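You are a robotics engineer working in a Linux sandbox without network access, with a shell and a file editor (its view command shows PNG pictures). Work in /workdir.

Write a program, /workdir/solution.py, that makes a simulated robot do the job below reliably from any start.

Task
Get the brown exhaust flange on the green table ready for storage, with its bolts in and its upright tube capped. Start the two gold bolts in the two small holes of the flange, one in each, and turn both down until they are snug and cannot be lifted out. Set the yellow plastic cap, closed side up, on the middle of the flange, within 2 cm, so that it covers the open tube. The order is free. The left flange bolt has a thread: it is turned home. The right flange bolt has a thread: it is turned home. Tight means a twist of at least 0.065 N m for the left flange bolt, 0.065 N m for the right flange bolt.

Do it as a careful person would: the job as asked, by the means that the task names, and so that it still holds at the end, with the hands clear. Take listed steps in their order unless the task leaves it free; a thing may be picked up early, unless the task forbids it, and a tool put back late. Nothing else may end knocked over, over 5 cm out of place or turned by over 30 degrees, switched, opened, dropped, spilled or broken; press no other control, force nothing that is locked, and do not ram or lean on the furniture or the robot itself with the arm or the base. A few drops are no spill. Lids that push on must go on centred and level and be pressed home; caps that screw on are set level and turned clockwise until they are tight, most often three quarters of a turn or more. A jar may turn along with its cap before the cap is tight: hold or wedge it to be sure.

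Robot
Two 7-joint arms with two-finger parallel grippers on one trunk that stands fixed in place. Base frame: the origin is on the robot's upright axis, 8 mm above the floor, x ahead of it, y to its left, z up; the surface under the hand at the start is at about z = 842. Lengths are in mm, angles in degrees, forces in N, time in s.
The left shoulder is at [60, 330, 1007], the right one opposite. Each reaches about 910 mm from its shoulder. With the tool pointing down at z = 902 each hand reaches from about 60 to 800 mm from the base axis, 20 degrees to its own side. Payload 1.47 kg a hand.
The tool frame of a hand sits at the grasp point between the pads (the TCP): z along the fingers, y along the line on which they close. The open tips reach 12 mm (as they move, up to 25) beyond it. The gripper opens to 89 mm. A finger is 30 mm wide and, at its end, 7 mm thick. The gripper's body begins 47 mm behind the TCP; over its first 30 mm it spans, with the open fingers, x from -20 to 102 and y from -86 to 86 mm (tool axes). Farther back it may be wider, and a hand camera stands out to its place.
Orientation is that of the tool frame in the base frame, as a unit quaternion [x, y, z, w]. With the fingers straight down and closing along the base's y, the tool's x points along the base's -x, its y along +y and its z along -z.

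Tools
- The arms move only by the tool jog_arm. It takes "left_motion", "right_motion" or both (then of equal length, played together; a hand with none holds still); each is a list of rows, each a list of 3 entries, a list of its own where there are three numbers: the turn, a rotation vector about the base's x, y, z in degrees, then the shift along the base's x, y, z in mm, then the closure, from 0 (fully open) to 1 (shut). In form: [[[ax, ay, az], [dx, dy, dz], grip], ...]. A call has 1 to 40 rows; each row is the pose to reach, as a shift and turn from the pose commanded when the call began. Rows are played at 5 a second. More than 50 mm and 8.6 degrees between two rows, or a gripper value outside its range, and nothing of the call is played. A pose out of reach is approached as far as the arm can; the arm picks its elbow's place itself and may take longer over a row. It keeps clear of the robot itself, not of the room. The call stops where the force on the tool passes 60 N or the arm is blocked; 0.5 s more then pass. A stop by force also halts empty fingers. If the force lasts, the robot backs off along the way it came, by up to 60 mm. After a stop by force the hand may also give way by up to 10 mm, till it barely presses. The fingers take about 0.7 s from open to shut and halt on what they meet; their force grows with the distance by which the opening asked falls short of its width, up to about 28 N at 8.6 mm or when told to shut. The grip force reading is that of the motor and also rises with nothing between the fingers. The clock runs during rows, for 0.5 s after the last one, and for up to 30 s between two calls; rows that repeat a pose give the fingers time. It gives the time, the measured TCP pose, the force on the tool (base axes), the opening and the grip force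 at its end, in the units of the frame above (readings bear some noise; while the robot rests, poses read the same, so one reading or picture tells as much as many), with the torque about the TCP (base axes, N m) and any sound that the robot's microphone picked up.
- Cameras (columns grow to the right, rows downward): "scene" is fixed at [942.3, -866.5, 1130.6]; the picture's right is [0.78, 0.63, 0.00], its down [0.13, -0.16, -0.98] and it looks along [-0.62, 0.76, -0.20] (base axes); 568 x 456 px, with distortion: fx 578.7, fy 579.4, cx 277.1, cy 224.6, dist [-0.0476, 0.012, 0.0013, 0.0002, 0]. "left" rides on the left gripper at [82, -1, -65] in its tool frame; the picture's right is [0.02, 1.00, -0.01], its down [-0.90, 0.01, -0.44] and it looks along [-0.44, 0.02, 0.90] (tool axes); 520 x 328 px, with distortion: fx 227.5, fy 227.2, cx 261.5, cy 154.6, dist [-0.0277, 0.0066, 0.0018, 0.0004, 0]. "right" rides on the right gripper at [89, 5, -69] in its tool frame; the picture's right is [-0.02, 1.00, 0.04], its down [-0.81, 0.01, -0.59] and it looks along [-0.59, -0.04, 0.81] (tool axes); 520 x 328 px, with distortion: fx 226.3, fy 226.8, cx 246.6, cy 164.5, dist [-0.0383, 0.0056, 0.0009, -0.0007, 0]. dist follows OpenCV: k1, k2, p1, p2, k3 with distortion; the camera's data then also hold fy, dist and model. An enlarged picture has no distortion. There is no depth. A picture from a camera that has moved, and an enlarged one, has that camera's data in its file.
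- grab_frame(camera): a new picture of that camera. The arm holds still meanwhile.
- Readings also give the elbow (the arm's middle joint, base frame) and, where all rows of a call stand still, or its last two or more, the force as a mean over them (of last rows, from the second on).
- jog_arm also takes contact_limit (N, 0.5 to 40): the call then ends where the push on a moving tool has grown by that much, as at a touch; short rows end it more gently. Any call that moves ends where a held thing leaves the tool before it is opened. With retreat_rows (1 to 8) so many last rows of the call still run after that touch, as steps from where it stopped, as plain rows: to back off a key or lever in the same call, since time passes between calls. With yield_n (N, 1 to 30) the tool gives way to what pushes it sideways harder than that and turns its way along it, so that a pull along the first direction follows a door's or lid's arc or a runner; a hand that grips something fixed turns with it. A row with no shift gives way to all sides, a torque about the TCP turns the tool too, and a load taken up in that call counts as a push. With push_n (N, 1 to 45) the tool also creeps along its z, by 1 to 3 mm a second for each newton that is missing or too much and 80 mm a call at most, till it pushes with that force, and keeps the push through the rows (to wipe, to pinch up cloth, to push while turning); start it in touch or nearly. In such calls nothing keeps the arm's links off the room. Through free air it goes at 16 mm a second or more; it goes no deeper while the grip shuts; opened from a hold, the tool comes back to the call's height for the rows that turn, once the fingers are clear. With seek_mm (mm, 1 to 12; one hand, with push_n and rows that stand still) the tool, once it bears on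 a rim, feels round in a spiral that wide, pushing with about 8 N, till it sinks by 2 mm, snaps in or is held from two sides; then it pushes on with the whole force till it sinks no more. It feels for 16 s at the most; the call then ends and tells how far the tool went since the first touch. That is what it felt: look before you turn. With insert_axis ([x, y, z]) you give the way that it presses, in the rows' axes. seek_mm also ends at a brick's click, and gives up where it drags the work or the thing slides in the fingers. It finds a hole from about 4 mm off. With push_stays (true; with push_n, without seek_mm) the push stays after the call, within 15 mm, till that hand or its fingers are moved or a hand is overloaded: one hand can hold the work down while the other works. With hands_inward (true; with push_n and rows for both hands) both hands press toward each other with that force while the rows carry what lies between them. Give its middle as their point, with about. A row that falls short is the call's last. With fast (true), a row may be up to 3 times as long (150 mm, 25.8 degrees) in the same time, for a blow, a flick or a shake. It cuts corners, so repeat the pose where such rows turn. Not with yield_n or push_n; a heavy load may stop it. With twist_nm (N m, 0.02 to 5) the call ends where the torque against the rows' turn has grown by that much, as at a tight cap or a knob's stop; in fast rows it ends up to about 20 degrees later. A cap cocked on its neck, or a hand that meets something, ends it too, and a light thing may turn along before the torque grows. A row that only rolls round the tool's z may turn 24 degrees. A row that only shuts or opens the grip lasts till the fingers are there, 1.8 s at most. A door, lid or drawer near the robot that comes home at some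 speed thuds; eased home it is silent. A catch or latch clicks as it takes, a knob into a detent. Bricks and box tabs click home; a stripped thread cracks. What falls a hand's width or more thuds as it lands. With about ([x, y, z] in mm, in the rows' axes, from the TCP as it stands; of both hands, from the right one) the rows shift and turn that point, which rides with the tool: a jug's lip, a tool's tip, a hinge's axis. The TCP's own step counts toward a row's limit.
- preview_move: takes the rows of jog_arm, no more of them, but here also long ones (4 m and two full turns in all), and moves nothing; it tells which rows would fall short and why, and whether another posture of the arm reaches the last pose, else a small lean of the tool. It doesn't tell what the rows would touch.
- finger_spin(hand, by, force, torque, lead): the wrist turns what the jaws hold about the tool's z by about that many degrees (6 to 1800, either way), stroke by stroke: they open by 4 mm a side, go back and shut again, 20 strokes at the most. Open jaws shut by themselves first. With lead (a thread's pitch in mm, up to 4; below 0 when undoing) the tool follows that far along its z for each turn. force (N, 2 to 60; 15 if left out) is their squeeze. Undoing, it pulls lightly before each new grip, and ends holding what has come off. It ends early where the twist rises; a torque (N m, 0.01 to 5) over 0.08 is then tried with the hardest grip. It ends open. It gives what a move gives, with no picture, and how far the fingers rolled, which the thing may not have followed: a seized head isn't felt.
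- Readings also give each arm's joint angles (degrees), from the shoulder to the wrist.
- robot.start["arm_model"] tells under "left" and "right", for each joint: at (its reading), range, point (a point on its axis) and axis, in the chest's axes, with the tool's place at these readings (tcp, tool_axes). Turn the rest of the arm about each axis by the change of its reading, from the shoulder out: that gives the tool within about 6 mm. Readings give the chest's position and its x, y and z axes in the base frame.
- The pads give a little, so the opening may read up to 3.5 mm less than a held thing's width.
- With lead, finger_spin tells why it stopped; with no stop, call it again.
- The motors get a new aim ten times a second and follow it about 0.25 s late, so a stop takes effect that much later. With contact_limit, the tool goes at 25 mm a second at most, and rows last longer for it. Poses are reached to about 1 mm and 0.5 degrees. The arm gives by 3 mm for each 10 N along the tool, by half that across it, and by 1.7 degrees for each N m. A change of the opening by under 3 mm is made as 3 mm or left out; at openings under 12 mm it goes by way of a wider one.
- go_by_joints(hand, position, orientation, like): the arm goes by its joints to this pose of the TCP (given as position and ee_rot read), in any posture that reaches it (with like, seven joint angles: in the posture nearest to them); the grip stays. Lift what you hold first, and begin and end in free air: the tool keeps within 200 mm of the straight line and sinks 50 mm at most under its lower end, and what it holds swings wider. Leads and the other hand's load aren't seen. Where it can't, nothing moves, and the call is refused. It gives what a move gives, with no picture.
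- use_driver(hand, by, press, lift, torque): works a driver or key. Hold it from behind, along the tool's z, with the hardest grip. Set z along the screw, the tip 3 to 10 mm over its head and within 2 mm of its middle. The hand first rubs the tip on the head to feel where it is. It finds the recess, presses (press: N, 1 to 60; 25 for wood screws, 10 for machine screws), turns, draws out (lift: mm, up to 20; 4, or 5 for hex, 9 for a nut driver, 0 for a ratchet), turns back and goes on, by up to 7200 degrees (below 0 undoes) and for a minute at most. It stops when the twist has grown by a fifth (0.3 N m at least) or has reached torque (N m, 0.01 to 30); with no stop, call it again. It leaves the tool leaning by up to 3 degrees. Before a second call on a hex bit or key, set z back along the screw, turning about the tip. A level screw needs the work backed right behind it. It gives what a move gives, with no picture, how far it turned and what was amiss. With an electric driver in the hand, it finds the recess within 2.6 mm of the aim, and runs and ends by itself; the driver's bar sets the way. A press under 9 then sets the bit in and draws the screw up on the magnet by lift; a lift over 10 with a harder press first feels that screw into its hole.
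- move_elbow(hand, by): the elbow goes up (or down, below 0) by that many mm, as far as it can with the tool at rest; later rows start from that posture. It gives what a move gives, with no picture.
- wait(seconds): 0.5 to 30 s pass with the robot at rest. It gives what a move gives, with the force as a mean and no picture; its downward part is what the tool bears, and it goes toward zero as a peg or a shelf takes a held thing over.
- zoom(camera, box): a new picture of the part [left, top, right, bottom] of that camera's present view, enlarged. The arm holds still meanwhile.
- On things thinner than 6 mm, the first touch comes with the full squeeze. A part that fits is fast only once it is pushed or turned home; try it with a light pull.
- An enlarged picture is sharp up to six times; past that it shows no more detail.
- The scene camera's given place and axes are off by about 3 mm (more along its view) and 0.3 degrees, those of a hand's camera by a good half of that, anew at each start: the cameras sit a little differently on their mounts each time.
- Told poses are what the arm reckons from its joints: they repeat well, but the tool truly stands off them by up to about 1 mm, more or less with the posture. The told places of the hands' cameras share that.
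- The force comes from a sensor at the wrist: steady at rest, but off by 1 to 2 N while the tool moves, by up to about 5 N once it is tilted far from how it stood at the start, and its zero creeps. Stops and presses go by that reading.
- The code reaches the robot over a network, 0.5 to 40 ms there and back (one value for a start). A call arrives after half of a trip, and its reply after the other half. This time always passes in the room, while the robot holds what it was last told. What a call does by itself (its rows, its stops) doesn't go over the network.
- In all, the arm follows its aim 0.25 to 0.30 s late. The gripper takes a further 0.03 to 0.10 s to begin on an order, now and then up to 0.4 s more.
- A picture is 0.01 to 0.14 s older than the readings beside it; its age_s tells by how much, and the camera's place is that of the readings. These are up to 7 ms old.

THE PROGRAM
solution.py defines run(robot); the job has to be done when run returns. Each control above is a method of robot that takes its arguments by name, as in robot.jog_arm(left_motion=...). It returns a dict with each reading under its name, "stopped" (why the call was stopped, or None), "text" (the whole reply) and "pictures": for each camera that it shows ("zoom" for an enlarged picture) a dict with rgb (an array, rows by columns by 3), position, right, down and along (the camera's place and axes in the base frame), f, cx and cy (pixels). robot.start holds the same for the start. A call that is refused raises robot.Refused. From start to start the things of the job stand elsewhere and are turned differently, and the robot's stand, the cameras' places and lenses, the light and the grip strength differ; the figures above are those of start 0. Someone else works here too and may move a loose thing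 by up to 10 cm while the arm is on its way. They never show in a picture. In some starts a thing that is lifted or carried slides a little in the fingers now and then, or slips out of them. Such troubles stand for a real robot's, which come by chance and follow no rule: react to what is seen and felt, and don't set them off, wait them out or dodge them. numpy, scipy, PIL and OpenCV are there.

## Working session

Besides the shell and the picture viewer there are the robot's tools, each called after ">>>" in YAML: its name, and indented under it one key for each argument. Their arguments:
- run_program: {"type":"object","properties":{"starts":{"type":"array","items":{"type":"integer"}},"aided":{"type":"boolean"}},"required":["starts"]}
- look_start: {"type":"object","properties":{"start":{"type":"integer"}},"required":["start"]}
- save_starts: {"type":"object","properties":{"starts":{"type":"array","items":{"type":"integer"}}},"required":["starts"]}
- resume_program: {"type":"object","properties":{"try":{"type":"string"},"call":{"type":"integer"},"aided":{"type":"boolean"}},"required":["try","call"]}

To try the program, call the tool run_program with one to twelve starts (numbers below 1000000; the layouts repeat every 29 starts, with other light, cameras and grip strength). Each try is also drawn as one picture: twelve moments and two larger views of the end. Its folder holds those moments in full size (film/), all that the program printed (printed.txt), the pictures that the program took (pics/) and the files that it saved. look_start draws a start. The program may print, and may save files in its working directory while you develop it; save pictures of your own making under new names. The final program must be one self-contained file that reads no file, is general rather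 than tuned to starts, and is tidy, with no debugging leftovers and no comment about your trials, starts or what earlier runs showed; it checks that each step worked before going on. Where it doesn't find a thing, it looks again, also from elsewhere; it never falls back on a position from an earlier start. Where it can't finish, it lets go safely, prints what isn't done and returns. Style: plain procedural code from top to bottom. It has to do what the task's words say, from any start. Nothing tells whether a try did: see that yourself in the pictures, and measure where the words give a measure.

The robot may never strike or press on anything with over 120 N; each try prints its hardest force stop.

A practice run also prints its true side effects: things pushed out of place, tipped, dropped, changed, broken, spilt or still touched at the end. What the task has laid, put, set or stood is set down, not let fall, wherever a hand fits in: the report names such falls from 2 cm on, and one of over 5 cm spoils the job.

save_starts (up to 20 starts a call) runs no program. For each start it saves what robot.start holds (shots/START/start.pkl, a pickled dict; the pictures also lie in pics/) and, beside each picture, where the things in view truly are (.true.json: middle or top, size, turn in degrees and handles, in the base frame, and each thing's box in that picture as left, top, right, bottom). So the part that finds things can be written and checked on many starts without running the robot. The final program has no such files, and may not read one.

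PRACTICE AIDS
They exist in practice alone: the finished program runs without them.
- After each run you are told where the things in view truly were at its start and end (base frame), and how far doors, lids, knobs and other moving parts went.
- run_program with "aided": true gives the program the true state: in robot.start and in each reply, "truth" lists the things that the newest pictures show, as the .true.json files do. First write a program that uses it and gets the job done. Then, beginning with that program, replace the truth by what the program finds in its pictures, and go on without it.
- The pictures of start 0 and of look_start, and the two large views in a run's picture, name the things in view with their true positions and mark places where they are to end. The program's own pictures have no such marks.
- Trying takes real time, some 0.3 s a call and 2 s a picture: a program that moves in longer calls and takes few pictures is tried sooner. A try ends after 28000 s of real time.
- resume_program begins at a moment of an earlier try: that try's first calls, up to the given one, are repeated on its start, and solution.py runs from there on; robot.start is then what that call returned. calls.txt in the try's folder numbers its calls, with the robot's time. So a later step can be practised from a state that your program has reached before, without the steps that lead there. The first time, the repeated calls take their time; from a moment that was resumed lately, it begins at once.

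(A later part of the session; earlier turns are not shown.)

```bash
cd /workdir; wc -l src/*.py; cat src/10_shapes.py src/20_pictures.py
```

```text
  156 src/10_shapes.py
  202 src/20_pictures.py
  145 src/30_search.py
  277 src/40_motion.py
  333 src/50_looking.py
  519 src/60_job.py
 1632 total
"""Screws both gold bolts into the exhaust flange and sets the yellow cap on its tube."""
import cv2
import numpy as np
from scipy import ndimage
from scipy.spatial import cKDTree
from scipy.spatial.transform import Rotation

UP = np.array([0.0, 0.0, 1.0])

# Nominal sizes of the parts in mm. Each part's origin is the middle of its foot.
PLATE_TOP, TUBE_TOP, TUBE_RADIUS, HOLE_OFFSET = 20.0, 55.0, 25.5, 57.0
SHANK_LENGTH, COLLAR_TOP, BOLT_LENGTH = 15.0, 18.0, 31.0
COLLAR_RADIUS, HEAD_WIDTH, PITCH = 11.8, 17.0, 1.5
CAP_RADIUS, CAP_HEIGHT = 26.6, 16.0
DECK_HALF, DECK_TOP = np.array([200.0, 85.0]), 109.0
LOW_THINGS = 37.0       # other small things on the table are no taller than this
NOMINAL_TABLE = 847.0   # only where the search for the table's height begins

SHOULDER = {"left": np.array([60.0, 330.0, 1007.0]), "right": np.array([60.0, -330.0, 1007.0])}
UPPER_ARM, FOREARM, WRIST_OFFSET, WRIST_TO_TCP = 298.0, 351.0, 76.0, 247.0
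FULL_WIDTH, PAD_HALF = 88.8, 15.0
HIGH = 210.0            # with the TCP this far above the table the hand clears everything on it
CARRY = 8.0             # a load travels this far above what lies under it
GIVE = 0.3              # mm that the arm yields for each newton along the tool
SNUG, FIRM = 0.09, 0.14  # N m: safely over what the task calls tight, and the thread's very end
FLANGE_SLACK = 40       # the flange may be slid this far and still count as in its place


# ---------------------------------------------------------------- geometry

def turn(axis, degrees):
    return Rotation.from_euler(axis, degrees, degrees=True).as_matrix()


def turn_by(vector):
    return Rotation.from_rotvec(vector, degrees=True).as_matrix()


def direction(degrees):
    return turn("z", degrees)[:, 0]


def bearing(vector):
    return np.degrees(np.arctan2(vector[1], vector[0]))


def wrap(degrees, period=360):
    return (degrees + period / 2) % period - period / 2


def length(vectors):
    return np.linalg.norm(vectors, axis=-1)


def unit(vectors):
    return vectors / np.maximum(length(vectors), 1e-9)[..., None]


def place(pose, points):
    """Takes points from the frame of a pose (rotation, position) to the base frame."""
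    return np.asarray(points, float) @ pose[0].T + pose[1]


def unplace(pose, points):
    return (np.asarray(points, float) - pose[1]) @ pose[0]


def compose(outer, inner):
    return outer[0] @ inner[0], place(outer, inner[1])


def relative(outer, pose):
    return outer[0].T @ pose[0], unplace(outer, pose[1])


def ring(radius, z, corners=32, x=0.0):
    angles = np.arange(corners) * 2 * np.pi / corners
    return np.stack([x + radius * np.cos(angles), radius * np.sin(angles), np.full(corners, z)], 1)


def oblong(x0, x1, y0, y1, z):
    return np.array([[x0, y0, z], [x1, y0, z], [x1, y1, z], [x0, y1, z]], float)


def plate_outline(z):
    points = np.vstack([ring(46, z), ring(20, z, x=HOLE_OFFSET), ring(20, z, x=-HOLE_OFFSET)])
    return points[cv2.convexHull(points[:, :2].astype(np.float32), returnPoints=False)[:, 0]]


def make_shape(solids, marks, spacing):
    """Samples the edges of convex solids (lower and upper outline) and of outlines drawn on them.

    The upright edges of a round solid carry the normals of their two faces: they
    show only where one face is turned to the eye and the other away from it.
    """
    planes, lines, sharp = [], [], np.zeros((2, 3))
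    for lower, upper in solids:
        sides = unit(np.cross(np.roll(lower, -1, 0) - lower, upper - lower))
        normals = np.vstack([sides, -UP, UP])
        planes.append((normals, (normals * np.vstack([lower, lower[0], upper[0]])).sum(1)))
        for i in range(len(lower)):
            lines.append((lower[i], upper[i], sharp if len(lower) <= 6 else sides[[i - 1, i]]))
    for outline in [outline for solid in solids for outline in solid] + marks:
        lines += [(a, b, sharp) for a, b in zip(outline, np.roll(outline, -1, 0))]
    samples = []
    for a, b, faces in lines:
        count = max(1, round(length(b - a) / spacing))
        samples += [(a + (b - a) * (i + 0.5) / count, unit(b - a), *faces) for i in range(count)]
    samples = np.unique(np.round(samples, 4), axis=0)
    return {"solids": [np.vstack(solid) for solid in solids], "planes": planes,
            "points": samples[:, 0], "tangents": samples[:, 1], "faces": samples[:, 2:]}


def hidden(shape, eye, points):
    """Tells which points the shape hides from the eye, all in the shape's frame."""
    result = np.zeros(len(points), bool)
    for normals, offsets in shape["planes"]:
        slope = (points - eye) @ normals.T
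        crossing = (offsets - 0.15 - normals @ eye) / np.where(slope == 0, 1e-9, slope)
        enter = np.where(slope < 0, crossing, 0).max(1).clip(0, None)
        result |= enter < np.where(slope >= 0, crossing, 1).min(1).clip(None, 1)
    return result


FLANGE = make_shape(
    [(plate_outline(0.5), plate_outline(PLATE_TOP)),
     (ring(TUBE_RADIUS + 4.5, PLATE_TOP), ring(TUBE_RADIUS, PLATE_TOP + 5.5)),
     (ring(TUBE_RADIUS, PLATE_TOP + 5.5), ring(TUBE_RADIUS, TUBE_TOP))],
    [ring(21.8, TUBE_TOP, 48), ring(4.7, PLATE_TOP, 24, HOLE_OFFSET), ring(4.7, PLATE_TOP, 24, -HOLE_OFFSET)], 5)
BOLT = make_shape(
    [(ring(4.7, 0.3, 14), ring(4.7, SHANK_LENGTH, 14)),
     (ring(COLLAR_RADIUS, SHANK_LENGTH), ring(COLLAR_RADIUS, COLLAR_TOP)),
     (ring(9.8, COLLAR_TOP + 1, 6), ring(9.8, BOLT_LENGTH - 1.2, 6)),
     (ring(9.8, BOLT_LENGTH - 1.2, 6), ring(8.65, BOLT_LENGTH, 6))], [], 1.6)
CAP = make_shape([(ring(CAP_RADIUS, 0, 48), ring(CAP_RADIUS, CAP_HEIGHT, 48))], [], 4)
CYLINDER_HEAD = make_shape(
    [tuple(oblong(-DECK_HALF[0], DECK_HALF[0], -DECK_HALF[1], DECK_HALF[1], z) for z in (0, DECK_TOP))], [], 8)


def tip_reach(width):
    """How far the fingertips stand out beyond the TCP; they swing on 55 mm links."""
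    return np.sqrt(55.0 ** 2 - (width / 2 - 9) ** 2) - 30


def hand_solids(width):
    """Fingers, links, body, the box on its back and the wrist, in the tool frame."""
    tip, half = tip_reach(width), width / 2
    solids = [(oblong(-39, 39, -50, 50, -150), oblong(-24, 24, -53, 53, -42)),
              (oblong(-58, -30, -20, 20, -117), oblong(-58, -30, -20, 20, -76)),
              (ring(47, -300, 12), ring(47, -150, 12))]
    for x, thick, back, front in ((15.5, 7, tip - 40, tip), (11, 12.5, tip - 55, tip - 7), (16, 43, -80, tip - 48)):
        for y0, y1 in ((half, half + thick), (-half - thick, -half)):
            solids.append((oblong(-x, x, y0, y1, back), oblong(-x, x, y0, y1, front)))
    return solids


# ---------------------------------------------------------------- pictures

def make_view(picture, tool=None, width=None):
    """Prepares a picture; one from a hand's camera comes with that hand's pose and opening."""
    rgb = np.asarray(picture["rgb"])
    distortion = picture.get("dist")
    view = {"rgb": rgb, "log": cv2.GaussianBlur(np.log(rgb.astype(np.float32) + 12), (0, 0), 0.8),
            "told": (np.stack([picture[axis] for axis in ("right", "down", "along")], 1), np.array(picture["position"])),
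            "focal": np.array([picture["f"], picture.get("fy") or picture["f"]]),
            "centre": np.array([picture["cx"], picture["cy"]]),
            "dist": np.zeros(5) if distortion is None else np.array(distortion),
            "tool": tool, "clear": np.ones(rgb.shape[:2], np.float32)}
    view["pose"] = view["told"]
    if tool is not None:
        rows, columns = np.mgrid[2:rgb.shape[0]:4, 2:rgb.shape[1]:4]
        eye = view["pose"][1]
        far = eye + 300 * rays(view, np.stack([columns.ravel(), rows.ravel()], 1))
        covered = hidden(make_shape(hand_solids(width), [], 500), unplace(tool, eye), unplace(tool, far))
        covered = ndimage.binary_dilation(covered.reshape(rows.shape), iterations=2)
        view["clear"] = cv2.resize(np.float32(~covered), rgb.shape[1::-1], interpolation=cv2.INTER_NEAREST)
    return view


def corrected(view, mount_error):
    """The view with a hand camera's shift and turn on its mount allowed for."""
    if view["tool"] is None:
        return view
    return dict(view, pose=(view["told"][0] @ turn_by(mount_error[3:]), place(view["told"], mount_error[:3])))


def project(view, points):
    seen = unplace(view["pose"], points)
    depth = np.maximum(seen[..., 2], 0.3 * length(seen))
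    x, y = seen[..., 0] / depth, seen[..., 1] / depth
    k1, k2, p1, p2 = view["dist"][:4]
    r2 = x * x + y * y
    gain = 1 + k1 * r2 + k2 * r2 * r2
    bent = np.stack([x * gain + 2 * p1 * x * y + p2 * (r2 + 2 * x * x),
                     y * gain + 2 * p2 * x * y + p1 * (r2 + 2 * y * y)], -1)
    return np.where(seen[..., 2:] > 0, bent * view["focal"] + view["centre"], -99)


def rays(view, pixels):
    flat = ((np.asarray(pixels, float) - view["centre"]) / view["focal"]).reshape(-1, 1, 2)
    flat = cv2.undistortPoints(flat, np.eye(3), view["dist"])[:, 0]
    return unit(np.c_[flat, np.ones(len(flat))]) @ view["pose"][0].T


def on_level(view, pixels, z):
    lines, eye = rays(view, pixels), view["pose"][1]
    return eye + lines * (z - eye[2]) / np.minimum(lines[:, 2:], -1e-3)


def pixels_per_mm(view, point):
    return view["focal"][0] / max(unplace(view["pose"], point)[2], 1.0)


def sample(image, pixels):
    pixels = np.asarray(pixels, np.float32)
    values = cv2.remap(image, pixels.reshape(len(pixels), -1, 2), None, cv2.INTER_LINEAR, None, cv2.BORDER_REPLICATE)
    return values.reshape(pixels.shape[:-1] + image.shape[2:])


def in_sight(view, pixels):
    inside = ((pixels > 2) & (pixels < np.array(view["clear"].shape[::-1]) - 3)).all(-1)
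    return inside & (sample(view["clear"], pixels) > 0.99)


def level_grid(middle, half, cell, z):
    """Points of a level square, indexed by x and then y."""
    steps = np.arange(-half, half + 1, cell)
    x, y = np.meshgrid(middle[0] + steps, middle[1] + steps, indexing="ij")
    return np.dstack([x, y, np.full_like(x, z)])


def yellowness(view):
    red, green, blue = np.moveaxis(view["log"], 2, 0)
    return (red + green) / 2 - blue


# ---------------------------------------------------------------- fitting shapes to edges

def visible_edges(view, shape, pose):
    """The shape's edge points that the view shows, their pixels and their normals in the picture."""
    eye = unplace(pose, view["pose"][1])
    facing = np.einsum("nfk,nk->nf", shape["faces"], eye - shape["points"])
    shown = (facing.prod(1) <= 0) & ~hidden(shape, eye, shape["points"])
    pixels = project(view, place(pose, shape["points"]))
    along = unit(project(view, place(pose, shape["points"] + 0.05 * shape["tangents"])) - pixels)
    shown &= in_sight(view, pixels)
    return shape["points"][shown], pixels[shown], along[shown, ::-1] * [1, -1]


def edge_strength(view, pixels, normals, offsets):
    """Contrast across each edge point, less that along it, at offsets along its normal."""
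    spots = pixels[:, None] + normals[:, None] * offsets[:, None]
    across, along = (length(sample(view["log"], spots + step[:, None]) - sample(view["log"], spots - step[:, None]))
                     for step in (normals, normals[:, ::-1] * [1, -1]))
    return np.maximum(across - along, 0)


def edge_support(view, shape, pose):
    """From 0 to 1, how much of the shape's edges the view bears out."""
    _, pixels, normals = visible_edges(view, shape, pose)
    if len(pixels) < min(0.15 * len(shape["points"]), 25):
        return 0.0
    slack = max(1.0, 0.25 * pixels_per_mm(view, pose[1]))
    return float(np.tanh(edge_strength(view, pixels, normals, np.linspace(-slack, slack, 5)).max(1) / 0.12).mean())


def match_edges(view, shape, pose, reach):
    """Pairs the shape's edge points with picture edges within reach mm."""
    points, pixels, normals = visible_edges(view, shape, pose)
    if not len(points):
        return points, pixels, normals, np.zeros(0)
    scale = pixels_per_mm(view, pose[1])
    span = reach * scale + 1.5
    offsets = np.linspace(-span, span, 41)
    strength = edge_strength(view, pixels, normals, offsets)
    peaks = strength >= ndimage.maximum_filter1d(strength, 2 * int(20 / span) + 3, axis=1)
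    best = (peaks * np.tanh(strength / 0.3) * np.exp(-(offsets / span) ** 2)).argmax(1)
    weights = np.tanh(strength[np.arange(len(best)), best] / 0.12) * (best > 0) * (best < 40)
    return points, pixels + normals * offsets[best, None], normals, weights / (0.2 * span)


def fit_shape(views, shape, pose, freedom, reaches, mount_error=None):
    """Fits a pose to the edges in the views, and with mount_error the hand camera's mount too.

    freedom holds the expected error of the shift along the base axes, of the turn about
    them and of the size; 0 fixes it. A size goes into the pose's rotation as a factor.
    """
    spread = np.r_[freedom, np.zeros(6) if mount_error is None else [2, 2, 3, 0.2, 0.2, 0.2]]
    free = np.flatnonzero(spread)

    def unpack(steps):
        change = np.zeros(13)
        change[free] = steps * spread[free]
        fitted = ((1 + change[6]) * turn_by(change[3:6]) @ pose[0], pose[1] + change[:3])
        if mount_error is None:
            return fitted, views, None
        return fitted, [corrected(view, mount_error + change[7:]) for view in views], mount_error + change[7:]

    def misses(steps, matches):
        fitted, cameras, _ = unpack(steps)
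        return np.concatenate([((project(view, place(fitted, points)) - targets) * normals).sum(1) * weights
                               for view, (points, targets, normals, weights) in zip(cameras, matches)])

    steps, identity = np.zeros(len(free)), np.eye(len(free))
    for reach in reaches:
        fitted, cameras, _ = unpack(steps)
        matches = [match_edges(view, shape, fitted, reach) for view in cameras]
        miss = misses(steps, matches)
        slopes = np.stack([misses(steps + 0.01 * nudge, matches) - miss for nudge in identity], 1) / 0.01
        change = np.zeros(len(free))
        for softness in (9, 4, 2, 1, 1):
            trusted = slopes.T * 0.2 / (1 + (miss + slopes @ change) ** 2 / softness)
            change = -np.linalg.solve(trusted @ slopes + identity, trusted @ miss + steps)
        steps += change
    fitted, _, mount_error = unpack(steps)
    return fitted if mount_error is None else (fitted, mount_error)


def edge_field(views, grid):
    """Edge directions on a level grid as doubled angles, averaged over the views."""
    total, count = 0, 0
    for view in views:
        pixels = project(view, grid)
        flat = cv2.GaussianBlur(sample(view["log"], pixels), (0, 0), 0.7)
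        seen = ndimage.binary_erosion(in_sight(view, pixels), iterations=2)
        square = ((cv2.Sobel(flat, -1, 0, 1) + 1j * cv2.Sobel(flat, -1, 1, 0)) ** 2).sum(2)
        total = total + seen * square / (abs(square) + 0.25)
        count = count + seen
    return total / np.maximum(count, 0.4 * len(views))


def outline_response(field, outlines, cell):
    """How well the edge field follows the outlines when they are laid round each of its cells."""
    marks = make_shape([], outlines, cell)
    half = int(abs(marks["points"][:, :2]).max() / cell) + 2
    kernel = np.zeros((2 * half + 1, 2 * half + 1), complex)
    cells = np.round(marks["points"][:, :2] / cell).astype(int) + half
    np.add.at(kernel, tuple(cells.T), -(marks["tangents"] @ [1, 1j, 0]) ** 2 / len(cells))
    return sum(cv2.filter2D(np.float32(part(field)), -1, np.float32(part(kernel)), borderType=cv2.BORDER_CONSTANT)
               for part in (np.real, np.imag))


def search_flange(views, middle, half, table_heights):
    """The likeliest pose of the flange round middle, and its score."""
    best, cell = (None, 0.0), 3
    outlines = [plate_outline(0), ring(4.7, 0, 16, HOLE_OFFSET), ring(4.7, 0, 16, -HOLE_OFFSET)]
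    for table in table_heights:
        grid = level_grid(middle, half, cell, table)
        plate = edge_field(views, grid + PLATE_TOP * UP)
        tube = outline_response(edge_field(views, grid + TUBE_TOP * UP), [ring(22, 0)], cell)
        for yaw in range(0, 180, 6):
            score = 0.7 * outline_response(plate, [line @ turn("z", yaw).T for line in outlines], cell) + 0.3 * tube
            spot = np.unravel_index(score.argmax(), score.shape)
            if score[spot] > best[1]:
                best = ((turn("z", yaw), grid[spot]), float(score[spot]))
    return best
```

```bash
cd /workdir; cat src/30_search.py src/40_motion.py
```

```text
def disc_mean(values, inner, outer):
    x, y = np.mgrid[-int(outer):int(outer) + 1, -int(outer):int(outer) + 1]
    kernel = np.float32((np.hypot(x, y) >= inner) & (np.hypot(x, y) <= outer))
    return cv2.filter2D(np.float32(values), -1, kernel / kernel.sum())


def search_yellow(views, middle, half, z, radius):
    """Spots of that radius at level z that are yellower than all round them, the strongest first."""
    cell = 2
    grid = level_grid(middle, half, cell, z)
    around = np.round(ring((radius + 16) / cell, 0, 12)[:, :2]).astype(int)
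    total, count = 0, 0
    for view in views:
        pixels = project(view, grid)
        yellow, colour = sample(yellowness(view), pixels), sample(view["log"], pixels)
        pure = yellow - np.maximum(abs(colour[..., 0] - colour[..., 1] - 0.2) - 0.25, 0) * 2
        beside = np.sort([np.roll(yellow, tuple(shift), (0, 1)) for shift in around], 0)[-4]
        seen = disc_mean(in_sight(view, pixels), 0, radius / cell) > 0.9
        total = total + seen * np.clip(disc_mean(pure, 0, 0.85 * radius / cell) - beside, 0, None)
        count = count + seen
    score = total / np.maximum(count, min(2, len(views)))
    peaks = np.argwhere((score == ndimage.maximum_filter(score, int(2 * radius / cell) + 1)) & (score > 0.1))
    return sorted(((grid[tuple(peak)], float(score[tuple(peak)])) for peak in peaks), key=lambda spot: -spot[1])


def search_cylinder_head(views, middle, table):
    """Finds the cylinder head by its deck: an oblong whose marks coincide in all views at that height."""
    cell = 3
    grid = level_grid(middle, 690, cell, table + DECK_TOP)
    total, squares, count = 0, 0, 0
    for view in views:
        pixels = project(view, grid)
        flat = sample(view["log"].mean(2), pixels)
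        seen = ndimage.binary_erosion(in_sight(view, pixels), iterations=2) & (length(grid - view["pose"][1]) < 520)
        marks = seen * np.tanh((cv2.GaussianBlur(flat, (0, 0), 0.7) - cv2.GaussianBlur(flat, (0, 0), 2)) / 0.05)
        total, squares, count = total + marks, squares + marks ** 2, count + seen
    agreement = disc_mean(total ** 2 - squares, 0, 4) / (disc_mean((squares + 0.03 * count) * (count - 1), 0, 4) + 0.3)
    evidence = np.float32(np.clip(agreement, 0, 0.7) - 0.25 * (count > 1))
    field = edge_field(views, grid)
    best = (None, 0.0)
    for yaw in range(0, 180, 3):
        corners = oblong(-DECK_HALF[0], DECK_HALF[0], -DECK_HALF[1], DECK_HALF[1], 0) @ turn("z", yaw).T
        half = int(length(DECK_HALF) / cell) + 1
        kernel = cv2.fillConvexPoly(np.zeros((2 * half + 1,) * 2, np.float32), np.int32(corners[:, 1::-1] / cell + half + 0.5), 1)
        score = cv2.filter2D(evidence, -1, kernel / kernel.sum()) + outline_response(field, [corners], cell)
        spot = np.unravel_index(score.argmax(), score.shape)
        if score[spot] > best[1]:
            best = ((turn("z", yaw), grid[spot] - DECK_TOP * UP), float(score[spot]))
    return best


def search_table_edge(views, middle):
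    """The table's near edge, as a pose on it whose x points inward: the longest straight line before middle."""
    cell = 3
    grid = level_grid(middle, 450, cell, middle[2])
    near = length(grid - middle) < 450
    field, offsets = edge_field(views, grid)[near], grid[near] - middle
    best = (None, -np.inf)
    for yaw in bearing(middle) + np.arange(-75, 75, 0.5):
        before = np.int32((-offsets @ direction(yaw)).clip(0, None) / cell)
        score = ndimage.uniform_filter1d(np.bincount(before, (field * np.exp(-2j * np.radians(yaw))).real), 2)
        score[:int(TUBE_RADIUS / cell)] = 0
        if score.max() > best[1]:
            best = ((turn("z", yaw), middle - score.argmax() * cell * direction(yaw)), score.max())
    return best[0]


def silhouette(view, shape, pose):
    mask = np.zeros(view["clear"].shape, np.uint8)
    for corners in shape["solids"]:
        if unplace(view["pose"], place(pose, corners))[:, 2].min() > 0:
            cv2.fillConvexPoly(mask, cv2.convexHull(np.int32(project(view, place(pose, corners)) * 8)), 1, shift=3)
    return mask > 0


def search_clutter(view, known, table):
    """Where the sharp edges of things other than the known ones (shape and pose) fall on the table."""
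    scale = view["focal"][0] / (view["pose"][1][2] - table)
    covered = np.any([silhouette(view, *thing) for thing in known], 0)
    sharp = np.hypot(*(length(slope) for slope in np.gradient(view["log"], axis=(0, 1)))) > 0.11
    sharp &= (view["clear"] > 0) & ~ndimage.binary_dilation(covered, np.ones((3, 3)), int(2 * scale + 3))
    labels, _ = ndimage.label(ndimage.binary_dilation(sharp, iterations=2))
    long = [False] + [max(side.stop - side.start for side in box) > 7 * scale + 6 for box in ndimage.find_objects(labels)]
    pixels = np.argwhere(sharp & np.array(long)[labels])[:, ::-1]
    return on_level(view, pixels, table) if len(pixels) else np.zeros((0, 3))


def search_bare_table(views, middle, clutter):
    """Points of the table that no edge parts from middle, and how far the nearest edge is from each."""
    grid = level_grid(middle, 330, 10, middle[2])
    space = clutter.query(grid[..., :2])[0]
    seen = np.any([in_sight(view, project(view, grid)) for view in views], 0)
    patches, _ = ndimage.label(seen & (space > 22))
    if not patches.any():
        return []
    own = patches == patches[patches > 0][length(grid - middle)[patches > 0].argmin()]
    return list(zip(grid[own], space[own]))


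def yellow_patch(view, spot, radius):
    """The pixels of the yellow or golden thing of about that radius at the spot."""
    yellow = yellowness(view)
    apart = length(np.moveaxis(np.indices(yellow.shape)[::-1], 0, 2) - project(view, spot)) / pixels_per_mm(view, spot)
    core, beside = apart < 0.7 * radius, (abs(apart - radius - 16) < 4) & (view["clear"] > 0)
    if not core.any() or not beside.any():
        return np.zeros(yellow.shape, bool)
    own = np.median(yellow[core])
    level = max(0.4 * own + 0.6 * np.percentile(yellow[beside], 65), own - 0.8)
    labels, _ = ndimage.label(ndimage.binary_opening((yellow > level) & (yellow < own + 0.5) & (apart < radius + 16)))
    return ndimage.binary_fill_holes(labels == 1 + np.bincount(labels[core], minlength=2)[1:].argmax())


def overlap(view, shape, pose, patch):
    drawn, clear = silhouette(view, shape, pose), view["clear"] > 0
    return (drawn & patch & clear).sum() / max(((drawn | patch) & clear).sum(), 1)


def middle_pixel(patch):
    return np.argwhere(patch).mean(0)[::-1] if patch.any() else np.zeros(2)


def match_patches(sights, shape, poses, freedom):
    """Slides each pose onto the patches (view and pixels), fits the likeliest and gives the best with its score."""
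    def slid(pose):
        view, patch = sights[0]
        level = place(pose, shape["points"].mean(0))[2]
        here, there = on_level(view, [middle_pixel(silhouette(view, shape, pose)), middle_pixel(patch)], level)
        return pose[0], pose[1] + there - here

    def cover(pose):
        return np.mean([overlap(view, shape, pose, patch) for view, patch in sights])

    views = [view for view, _ in sights]
    fits = [fit_shape(views, shape, pose, freedom, [2, 1.5, 1, 0.6, 0.3, 0.2]) for pose in sorted(map(slid, poses), key=cover)[-8:]]
    scores = [(cover(pose) + np.mean([edge_support(view, shape, pose) for view in views])) / 2 for pose in fits]
    return max(zip(fits, scores), key=lambda fit: fit[1])


def crossing(sights):
    """The point nearest to the lines of sight through the middles of the patches."""
    lines = [rays(view, [middle_pixel(patch)])[0] for view, patch in sights]
    across = [np.eye(3) - np.outer(line, line) for line in lines]
    return np.linalg.pinv(sum(across)) @ sum(plane @ view["pose"][1] for plane, (view, _) in zip(across, sights))


# ---------------------------------------------------------------- planning
# A stance is [x, y, z, yaw, lean]: the TCP, the way the hand's camera faces, and the
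# hand's lean about its closing line, which stays level. A lean over 0 raises the camera.

def stance_pose(stance):
    return turn("ZY", [stance[3], stance[4] + 180]), np.array(stance[:3], float)


def shifted(stance, shift):
    return np.r_[stance[:3] + shift, stance[3:]]


def tool_pose(job):
    reading, hand = job["reading"], job["hand"]
    return Rotation.from_quat(reading[hand + "_ee_rot"]).as_matrix(), np.array(reading[hand + "_position"], float)


def present_stance(job):
    rotation, position = tool_pose(job)
    yaw = bearing(rotation[:, 1]) - 90
    return np.r_[position, yaw, np.degrees(np.arctan2(-rotation[:, 2] @ direction(yaw), -rotation[2, 2]))]


def heading(job, point):
    return bearing(point[:3] - SHOULDER[job["hand"]])


def wrist_turn(job, stance):
    """The yaw counted from the arm's heading. The last joint's stops lie near 0 and 360."""
    return (stance[3] - heading(job, stance)) % 360


def wrist_point(job, stance):
    axis = stance_pose(stance)[0][:, 2]
    outward = stance[:3] - WRIST_TO_TCP * axis - SHOULDER[job["hand"]]
    return SHOULDER[job["hand"]] + outward - WRIST_OFFSET * unit(outward - (outward @ axis) * axis)


def spare_reach(job, stance):
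    return UPPER_ARM + FOREARM - length(wrist_point(job, stance) - SHOULDER[job["hand"]])


def within_reach(job, stance, spare):
    """The stance, drawn toward the shoulder till that much reach is to spare."""
    for _ in range(4):
        stance = shifted(stance, -max(spare - spare_reach(job, stance), 0) * direction(heading(job, stance)))
    return stance


def arm_underside(job, stance):
    shoulder, wrist = SHOULDER[job["hand"]], wrist_point(job, stance)
    span, line = length(wrist - shoulder), unit(wrist - shoulder)
    side = unit(np.cross(UP, line))
    along = (span ** 2 + UPPER_ARM ** 2 - FOREARM ** 2) / (2 * span)
    elbow = shoulder + along * line + np.sqrt(max(UPPER_ARM ** 2 - along ** 2, 0)) * np.cross(line, side)
    bones = np.vstack([np.linspace(shoulder, elbow, 6), np.linspace(elbow, wrist, 8)])
    return np.vstack([bones - 60 * UP, bones - 45 * UP + 60 * side, bones - 45 * UP - 60 * side])


def hand_points(job, width):
    """Points on the hand, its camera and what it holds, in the tool frame."""
    x, y, z = job["mount"][1]
    camera = tuple(oblong(x - 14, x + 26, y - 20, y + 20, level) for level in (z - 30, z + 12))
    points = make_shape(hand_solids(width) + [camera], [], 12)["points"]
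    if job["load"]:
        points = np.vstack([points, place(job["load"]["in_hand"], job["load"]["kind"]["shape"]["points"][::4])])
    return points


def gap_to_block(points, pose, half, top, rounding=0.0):
    """Distance from an upright block with rounded corners; below 0 inside it."""
    local = unplace(pose, points)
    beyond = abs(local[..., :2]) - half
    return gap_from(length(np.maximum(beyond, 0)) + np.minimum(beyond.max(-1), 0) - rounding, local[..., 2] - top)


def gap_from(beside, above):
    return np.hypot(np.maximum(beside, 0), np.maximum(above, 0)) + np.minimum(np.maximum(beside, above), 0)


def gap_to_flange(job, points):
    local = unplace(job["flange"], points)
    gaps = [(local @ normals.T - offsets).max(-1) for normals, offsets in FLANGE["planes"]]
    for side in job["started"]:
        top = BOLT_LENGTH - (SHANK_LENGTH if side in job["tight"] else 0)
        gaps.append(gap_to_block(points, (np.eye(3), hole(job, side)), 0, top, COLLAR_RADIUS))
    return np.min(gaps, 0)


def room(job, stances, width, at_flange=False):
    """The hand's and arm's least distance from other things in each stance.

    Distances from low things, whose places are known better, count double. A held bolt
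    also keeps away from the tube's mouth, into which it could fall.
    """
    hand = hand_points(job, width)
    points = np.array([np.vstack([place(stance_pose(stance), hand), arm_underside(job, stance)]) for stance in stances])
    height = points[..., 2] - job["table"]
    gaps = [2 * height[:, :len(hand)][:, hand[:, 2] < -20]]
    if job["cylinder_head"] is not None:
        for half, top in ((DECK_HALF + 12, 95), (DECK_HALF, DECK_TOP), (DECK_HALF - 12, 126), ([152, 54], 178)):
            gaps.append(gap_to_block(points, job["cylinder_head"], half, top))
    if job["clutter"] is not None and not at_flange:
        low, near = height < TUBE_TOP + 15, np.full(height.shape, 50.0)
        beside = job["clutter"].query(points[low][:, :2], distance_upper_bound=20)[0].clip(0, 20) - 2
        near[low] = np.minimum(gap_from(beside, height[low] - LOW_THINGS), gap_to_flange(job, points[low]))
        gaps.append(2 * near)
        if job["load"] and job["load"]["kind"] is GOLD_BOLT:
            gaps.append(length(np.array(stances)[:, None, :2] - job["flange"][1][:2]) - TUBE_RADIUS - 5)
    return np.min([gap.min(1) for gap in gaps], 0)


def between(job, start, end, step):
    """Stances from start to end, turning the way that the wrist allows."""
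    start, end = (np.r_[stance[:3], heading(job, stance) + wrist_turn(job, stance), stance[4]] for stance in (start, end))
    count = int(np.ceil(max(length((end - start)[:3]) / step, length((end - start)[3:]) / 8, 1)))
    return list(np.linspace(start, end, count + 1)[1:])


def way_through(job, corners, step, spare):
    """Stances along the corners, each of them within reach."""
    def filled(stances, step):
        legs = [(a, b) for a, b in zip(stances, stances[1:]) if length(np.r_[(b - a)[:3], wrap((b - a)[3:])]) > 0.2]
        return [stance for leg in legs for stance in between(job, *leg, step)] or stances[-1:]

    return filled(corners[:1] + [within_reach(job, stance, spare) for stance in filled(corners, step)], 45)


def kept_low(job, way, width):
    """The way, lowered wherever there is room, so that a load that slips has not far to fall."""
    way = np.array([present_stance(job)] + way)
    for stance in way[1:-1]:
        fall = lowest_point(job["load"]["kind"], compose(stance_pose(stance), job["load"]["in_hand"])) - job["table"]
        drops = np.r_[0, np.arange(fall - CARRY, 0, -4)[::-1]]
        free = np.minimum.accumulate(room(job, [shifted(stance, -drop * UP) for drop in drops], width)) > 2 * CARRY
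        stance[2] -= drops[max(free.sum() - 1, 0)]
    way[1:-1, 2] = ndimage.maximum_filter1d(way[:, 2], 3)[1:-1]
    return way_through(job, list(way), 18, 0)


def plan_path(job, goal):
    """The lowest, then the most direct way to the goal that keeps clear of things.

    A load goes round things only on the side away from the table's edge.
    """
    start = present_stance(job)
    width = max(job["asked_width"], reading_of(job, "width"))
    needed = min(15, room(job, [start, goal], width).min() - 2)
    spare = min(12, spare_reach(job, start), spare_reach(job, goal))
    aside = unit(np.cross(UP, goal[:3] - start[:3]))
    detours = np.sign(aside @ job["edge"][0][:, 0]) * np.array([35, 70, 105]) if job["load"] else (70, -70)
    lowest, best = max(start[2], goal[2]), (None, -np.inf)
    for z in np.arange(lowest, max(lowest + 1, job["table"] + HIGH + 45), 30):
        leave, arrive = (within_reach(job, np.r_[end[:2], z, end[3:]], spare) for end in (start, goal))
        for detour, share in [(0, None), (0, 0), (0, 1)] + [(detour, share) for detour in detours for share in (0.5, 0.9)]:
            if best[1] >= needed:
                break
            corners = [start, leave, arrive, goal]
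            if share is not None:
                turning = leave[:3] + share * (arrive - leave)[:3] + detour * aside
                turns = [(heading(job, turning) + wrist_turn(job, end), end[4]) for end in (start, goal)]
                corners[2:2] = [within_reach(job, np.r_[turning, angles], spare) for angles in turns]
            least = room(job, way_through(job, corners, 20, spare), width).min()
            if best[1] < min(least, needed):
                best = (corners, least)
    if best[1] < min(needed, 3):
        raise RuntimeError("there is no clear way for the hand")
    if job["load"]:
        return kept_low(job, way_through(job, best[0], 15, spare), width)
    return way_through(job, best[0], 40, spare)


# ---------------------------------------------------------------- moving

def reading_of(job, name):
    return job["reading"][f"{job['hand']}_{name}"]


def jog(job, steps, **options):
    """Plays (turn, shift) steps with the opening last asked for, and tells whether they were cut short."""
    closure = float(np.clip(1 - job["asked_width"] / FULL_WIDTH, 0, 1))
    rows = [[[float(a) for a in spin], [float(d) for d in shift], closure] for spin, shift in steps]
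    job["reading"] = job["robot"].jog_arm(**{job["hand"] + "_motion": rows}, **options)
    if job["load"] and reading_of(job, "width") < job["load"]["width"] - 3:
        lost = job["load"]
        job.update(load=None, last_seen=tool_pose(job)[1], asked_width=lost["width"] + 8)
        raise RuntimeError(f"the {lost['kind']['name']} slipped out of the fingers")
    return bool(job["reading"]["stopped"])


def follow(job, stances, **options):
    for first in range(0, len(stances), 40):
        rotation, position = tool_pose(job)
        poses = [stance_pose(stance) for stance in stances[first:first + 40]]
        steps = [(Rotation.from_matrix(r @ rotation.T).as_rotvec(degrees=True), p - position) for r, p in poses]
        if jog(job, steps, **options):
            return True
    return False


def set_opening(job, width):
    job["asked_width"] = width
    jog(job, [(0 * UP, 0 * UP)])


def slide(job, goal, step=10, **options):
    return follow(job, between(job, present_stance(job), goal, step), **options)


def trim(job, goal):
    """Takes out what is left between the hand and the goal."""
    for _ in range(3):
        if length(goal[:2] - tool_pose(job)[1][:2]) > 0.45:
            slide(job, goal)


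def raise_elbow(job):
    """Lifts an elbow that has sagged to one side, where it could meet things on the table."""
    shoulder = SHOULDER[job["hand"]]
    line, elbow = unit(wrist_point(job, present_stance(job)) - shoulder), reading_of(job, "elbow") - shoulder
    spoke = elbow - (elbow @ line) * line
    sag = length(spoke) * length(line[:2]) - spoke[2]
    if sag > 20:
        job["reading"] = job["robot"].move_elbow(hand=job["hand"], by=float(sag))


def square_up_arm(job):
    """High over the table, brings all joints to the posture from which the arm reaches out best."""
    rise(job, HIGH + 100)
    stance, angles = present_stance(job), reading_of(job, "joint angles")
    sense = job["robot"].start["arm_model"][job["hand"]]["axis"][0][2]
    wrist = np.clip(180 - sense * angles[6], 30, 330)
    rotation, position = stance_pose(within_reach(job, np.r_[stance[:3], heading(job, stance) + wrist, stance[4]], 30))
    like = [sense * heading(job, stance), 0, 0, angles[3], 0, 90, sense * (180 - wrist)]
    job["reading"] = job["robot"].go_by_joints(hand=job["hand"], position=position.tolist(), like=[float(a) for a in like],
                                               orientation=Rotation.from_matrix(rotation).as_quat().tolist())


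def travel(job, goal):
    way = plan_path(job, goal)
    leans = max(abs(stance[4]) for stance in way) > 10
    for stretch in np.array_split(way, np.ceil(len(way) / (5 if leans else 14))):
        stopped = follow(job, stretch)
        miss = present_stance(job) - stretch[-1]
        if stopped or length(miss[:3]) > 8 or abs(wrap(miss[3:])).max() > 5:
            raise RuntimeError(f"the hand fell short of its goal ({job['reading']['stopped'] or 'out of reach'})")
        job["hanging"] = reading_of(job, "force")[2]
        raise_elbow(job)


def rise(job, height):
    """Straight up, till the TCP is that far above the table."""
    stance = present_stance(job)
    if stance[2] < job["table"] + height - 1:
        goal = np.r_[stance[:2], job["table"] + height, stance[3:]]
        follow(job, [within_reach(job, step, 1) for step in between(job, stance, goal, 15)])


def pause(job, seconds):
    job["reading"] = job["robot"].wait(seconds=seconds)


def park_other_arm(job, work):
    """Swings the idle arm round its shoulder till it is out of the way."""
    other = dict(job, hand="left" if job["hand"] == "right" else "right")
    start, shoulder = present_stance(other), SHOULDER[other["hand"]]
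    outward = np.sign(shoulder[1])
    swing = 0
    goal = np.r_[start[:2], max(start[2], job["table"] + HIGH + 60), start[3:]]
    while length((goal[:3] - work)[:2]) < 600 and outward * heading(other, goal) < 10:
        swing += 5 * outward
        goal = np.r_[(shoulder + 310 * direction(heading(other, start) + swing))[:2], goal[2], start[3] + swing, start[4]]
    if swing:
        follow(other, between(other, start, goal, 40))
        job["reading"] = other["reading"]
```

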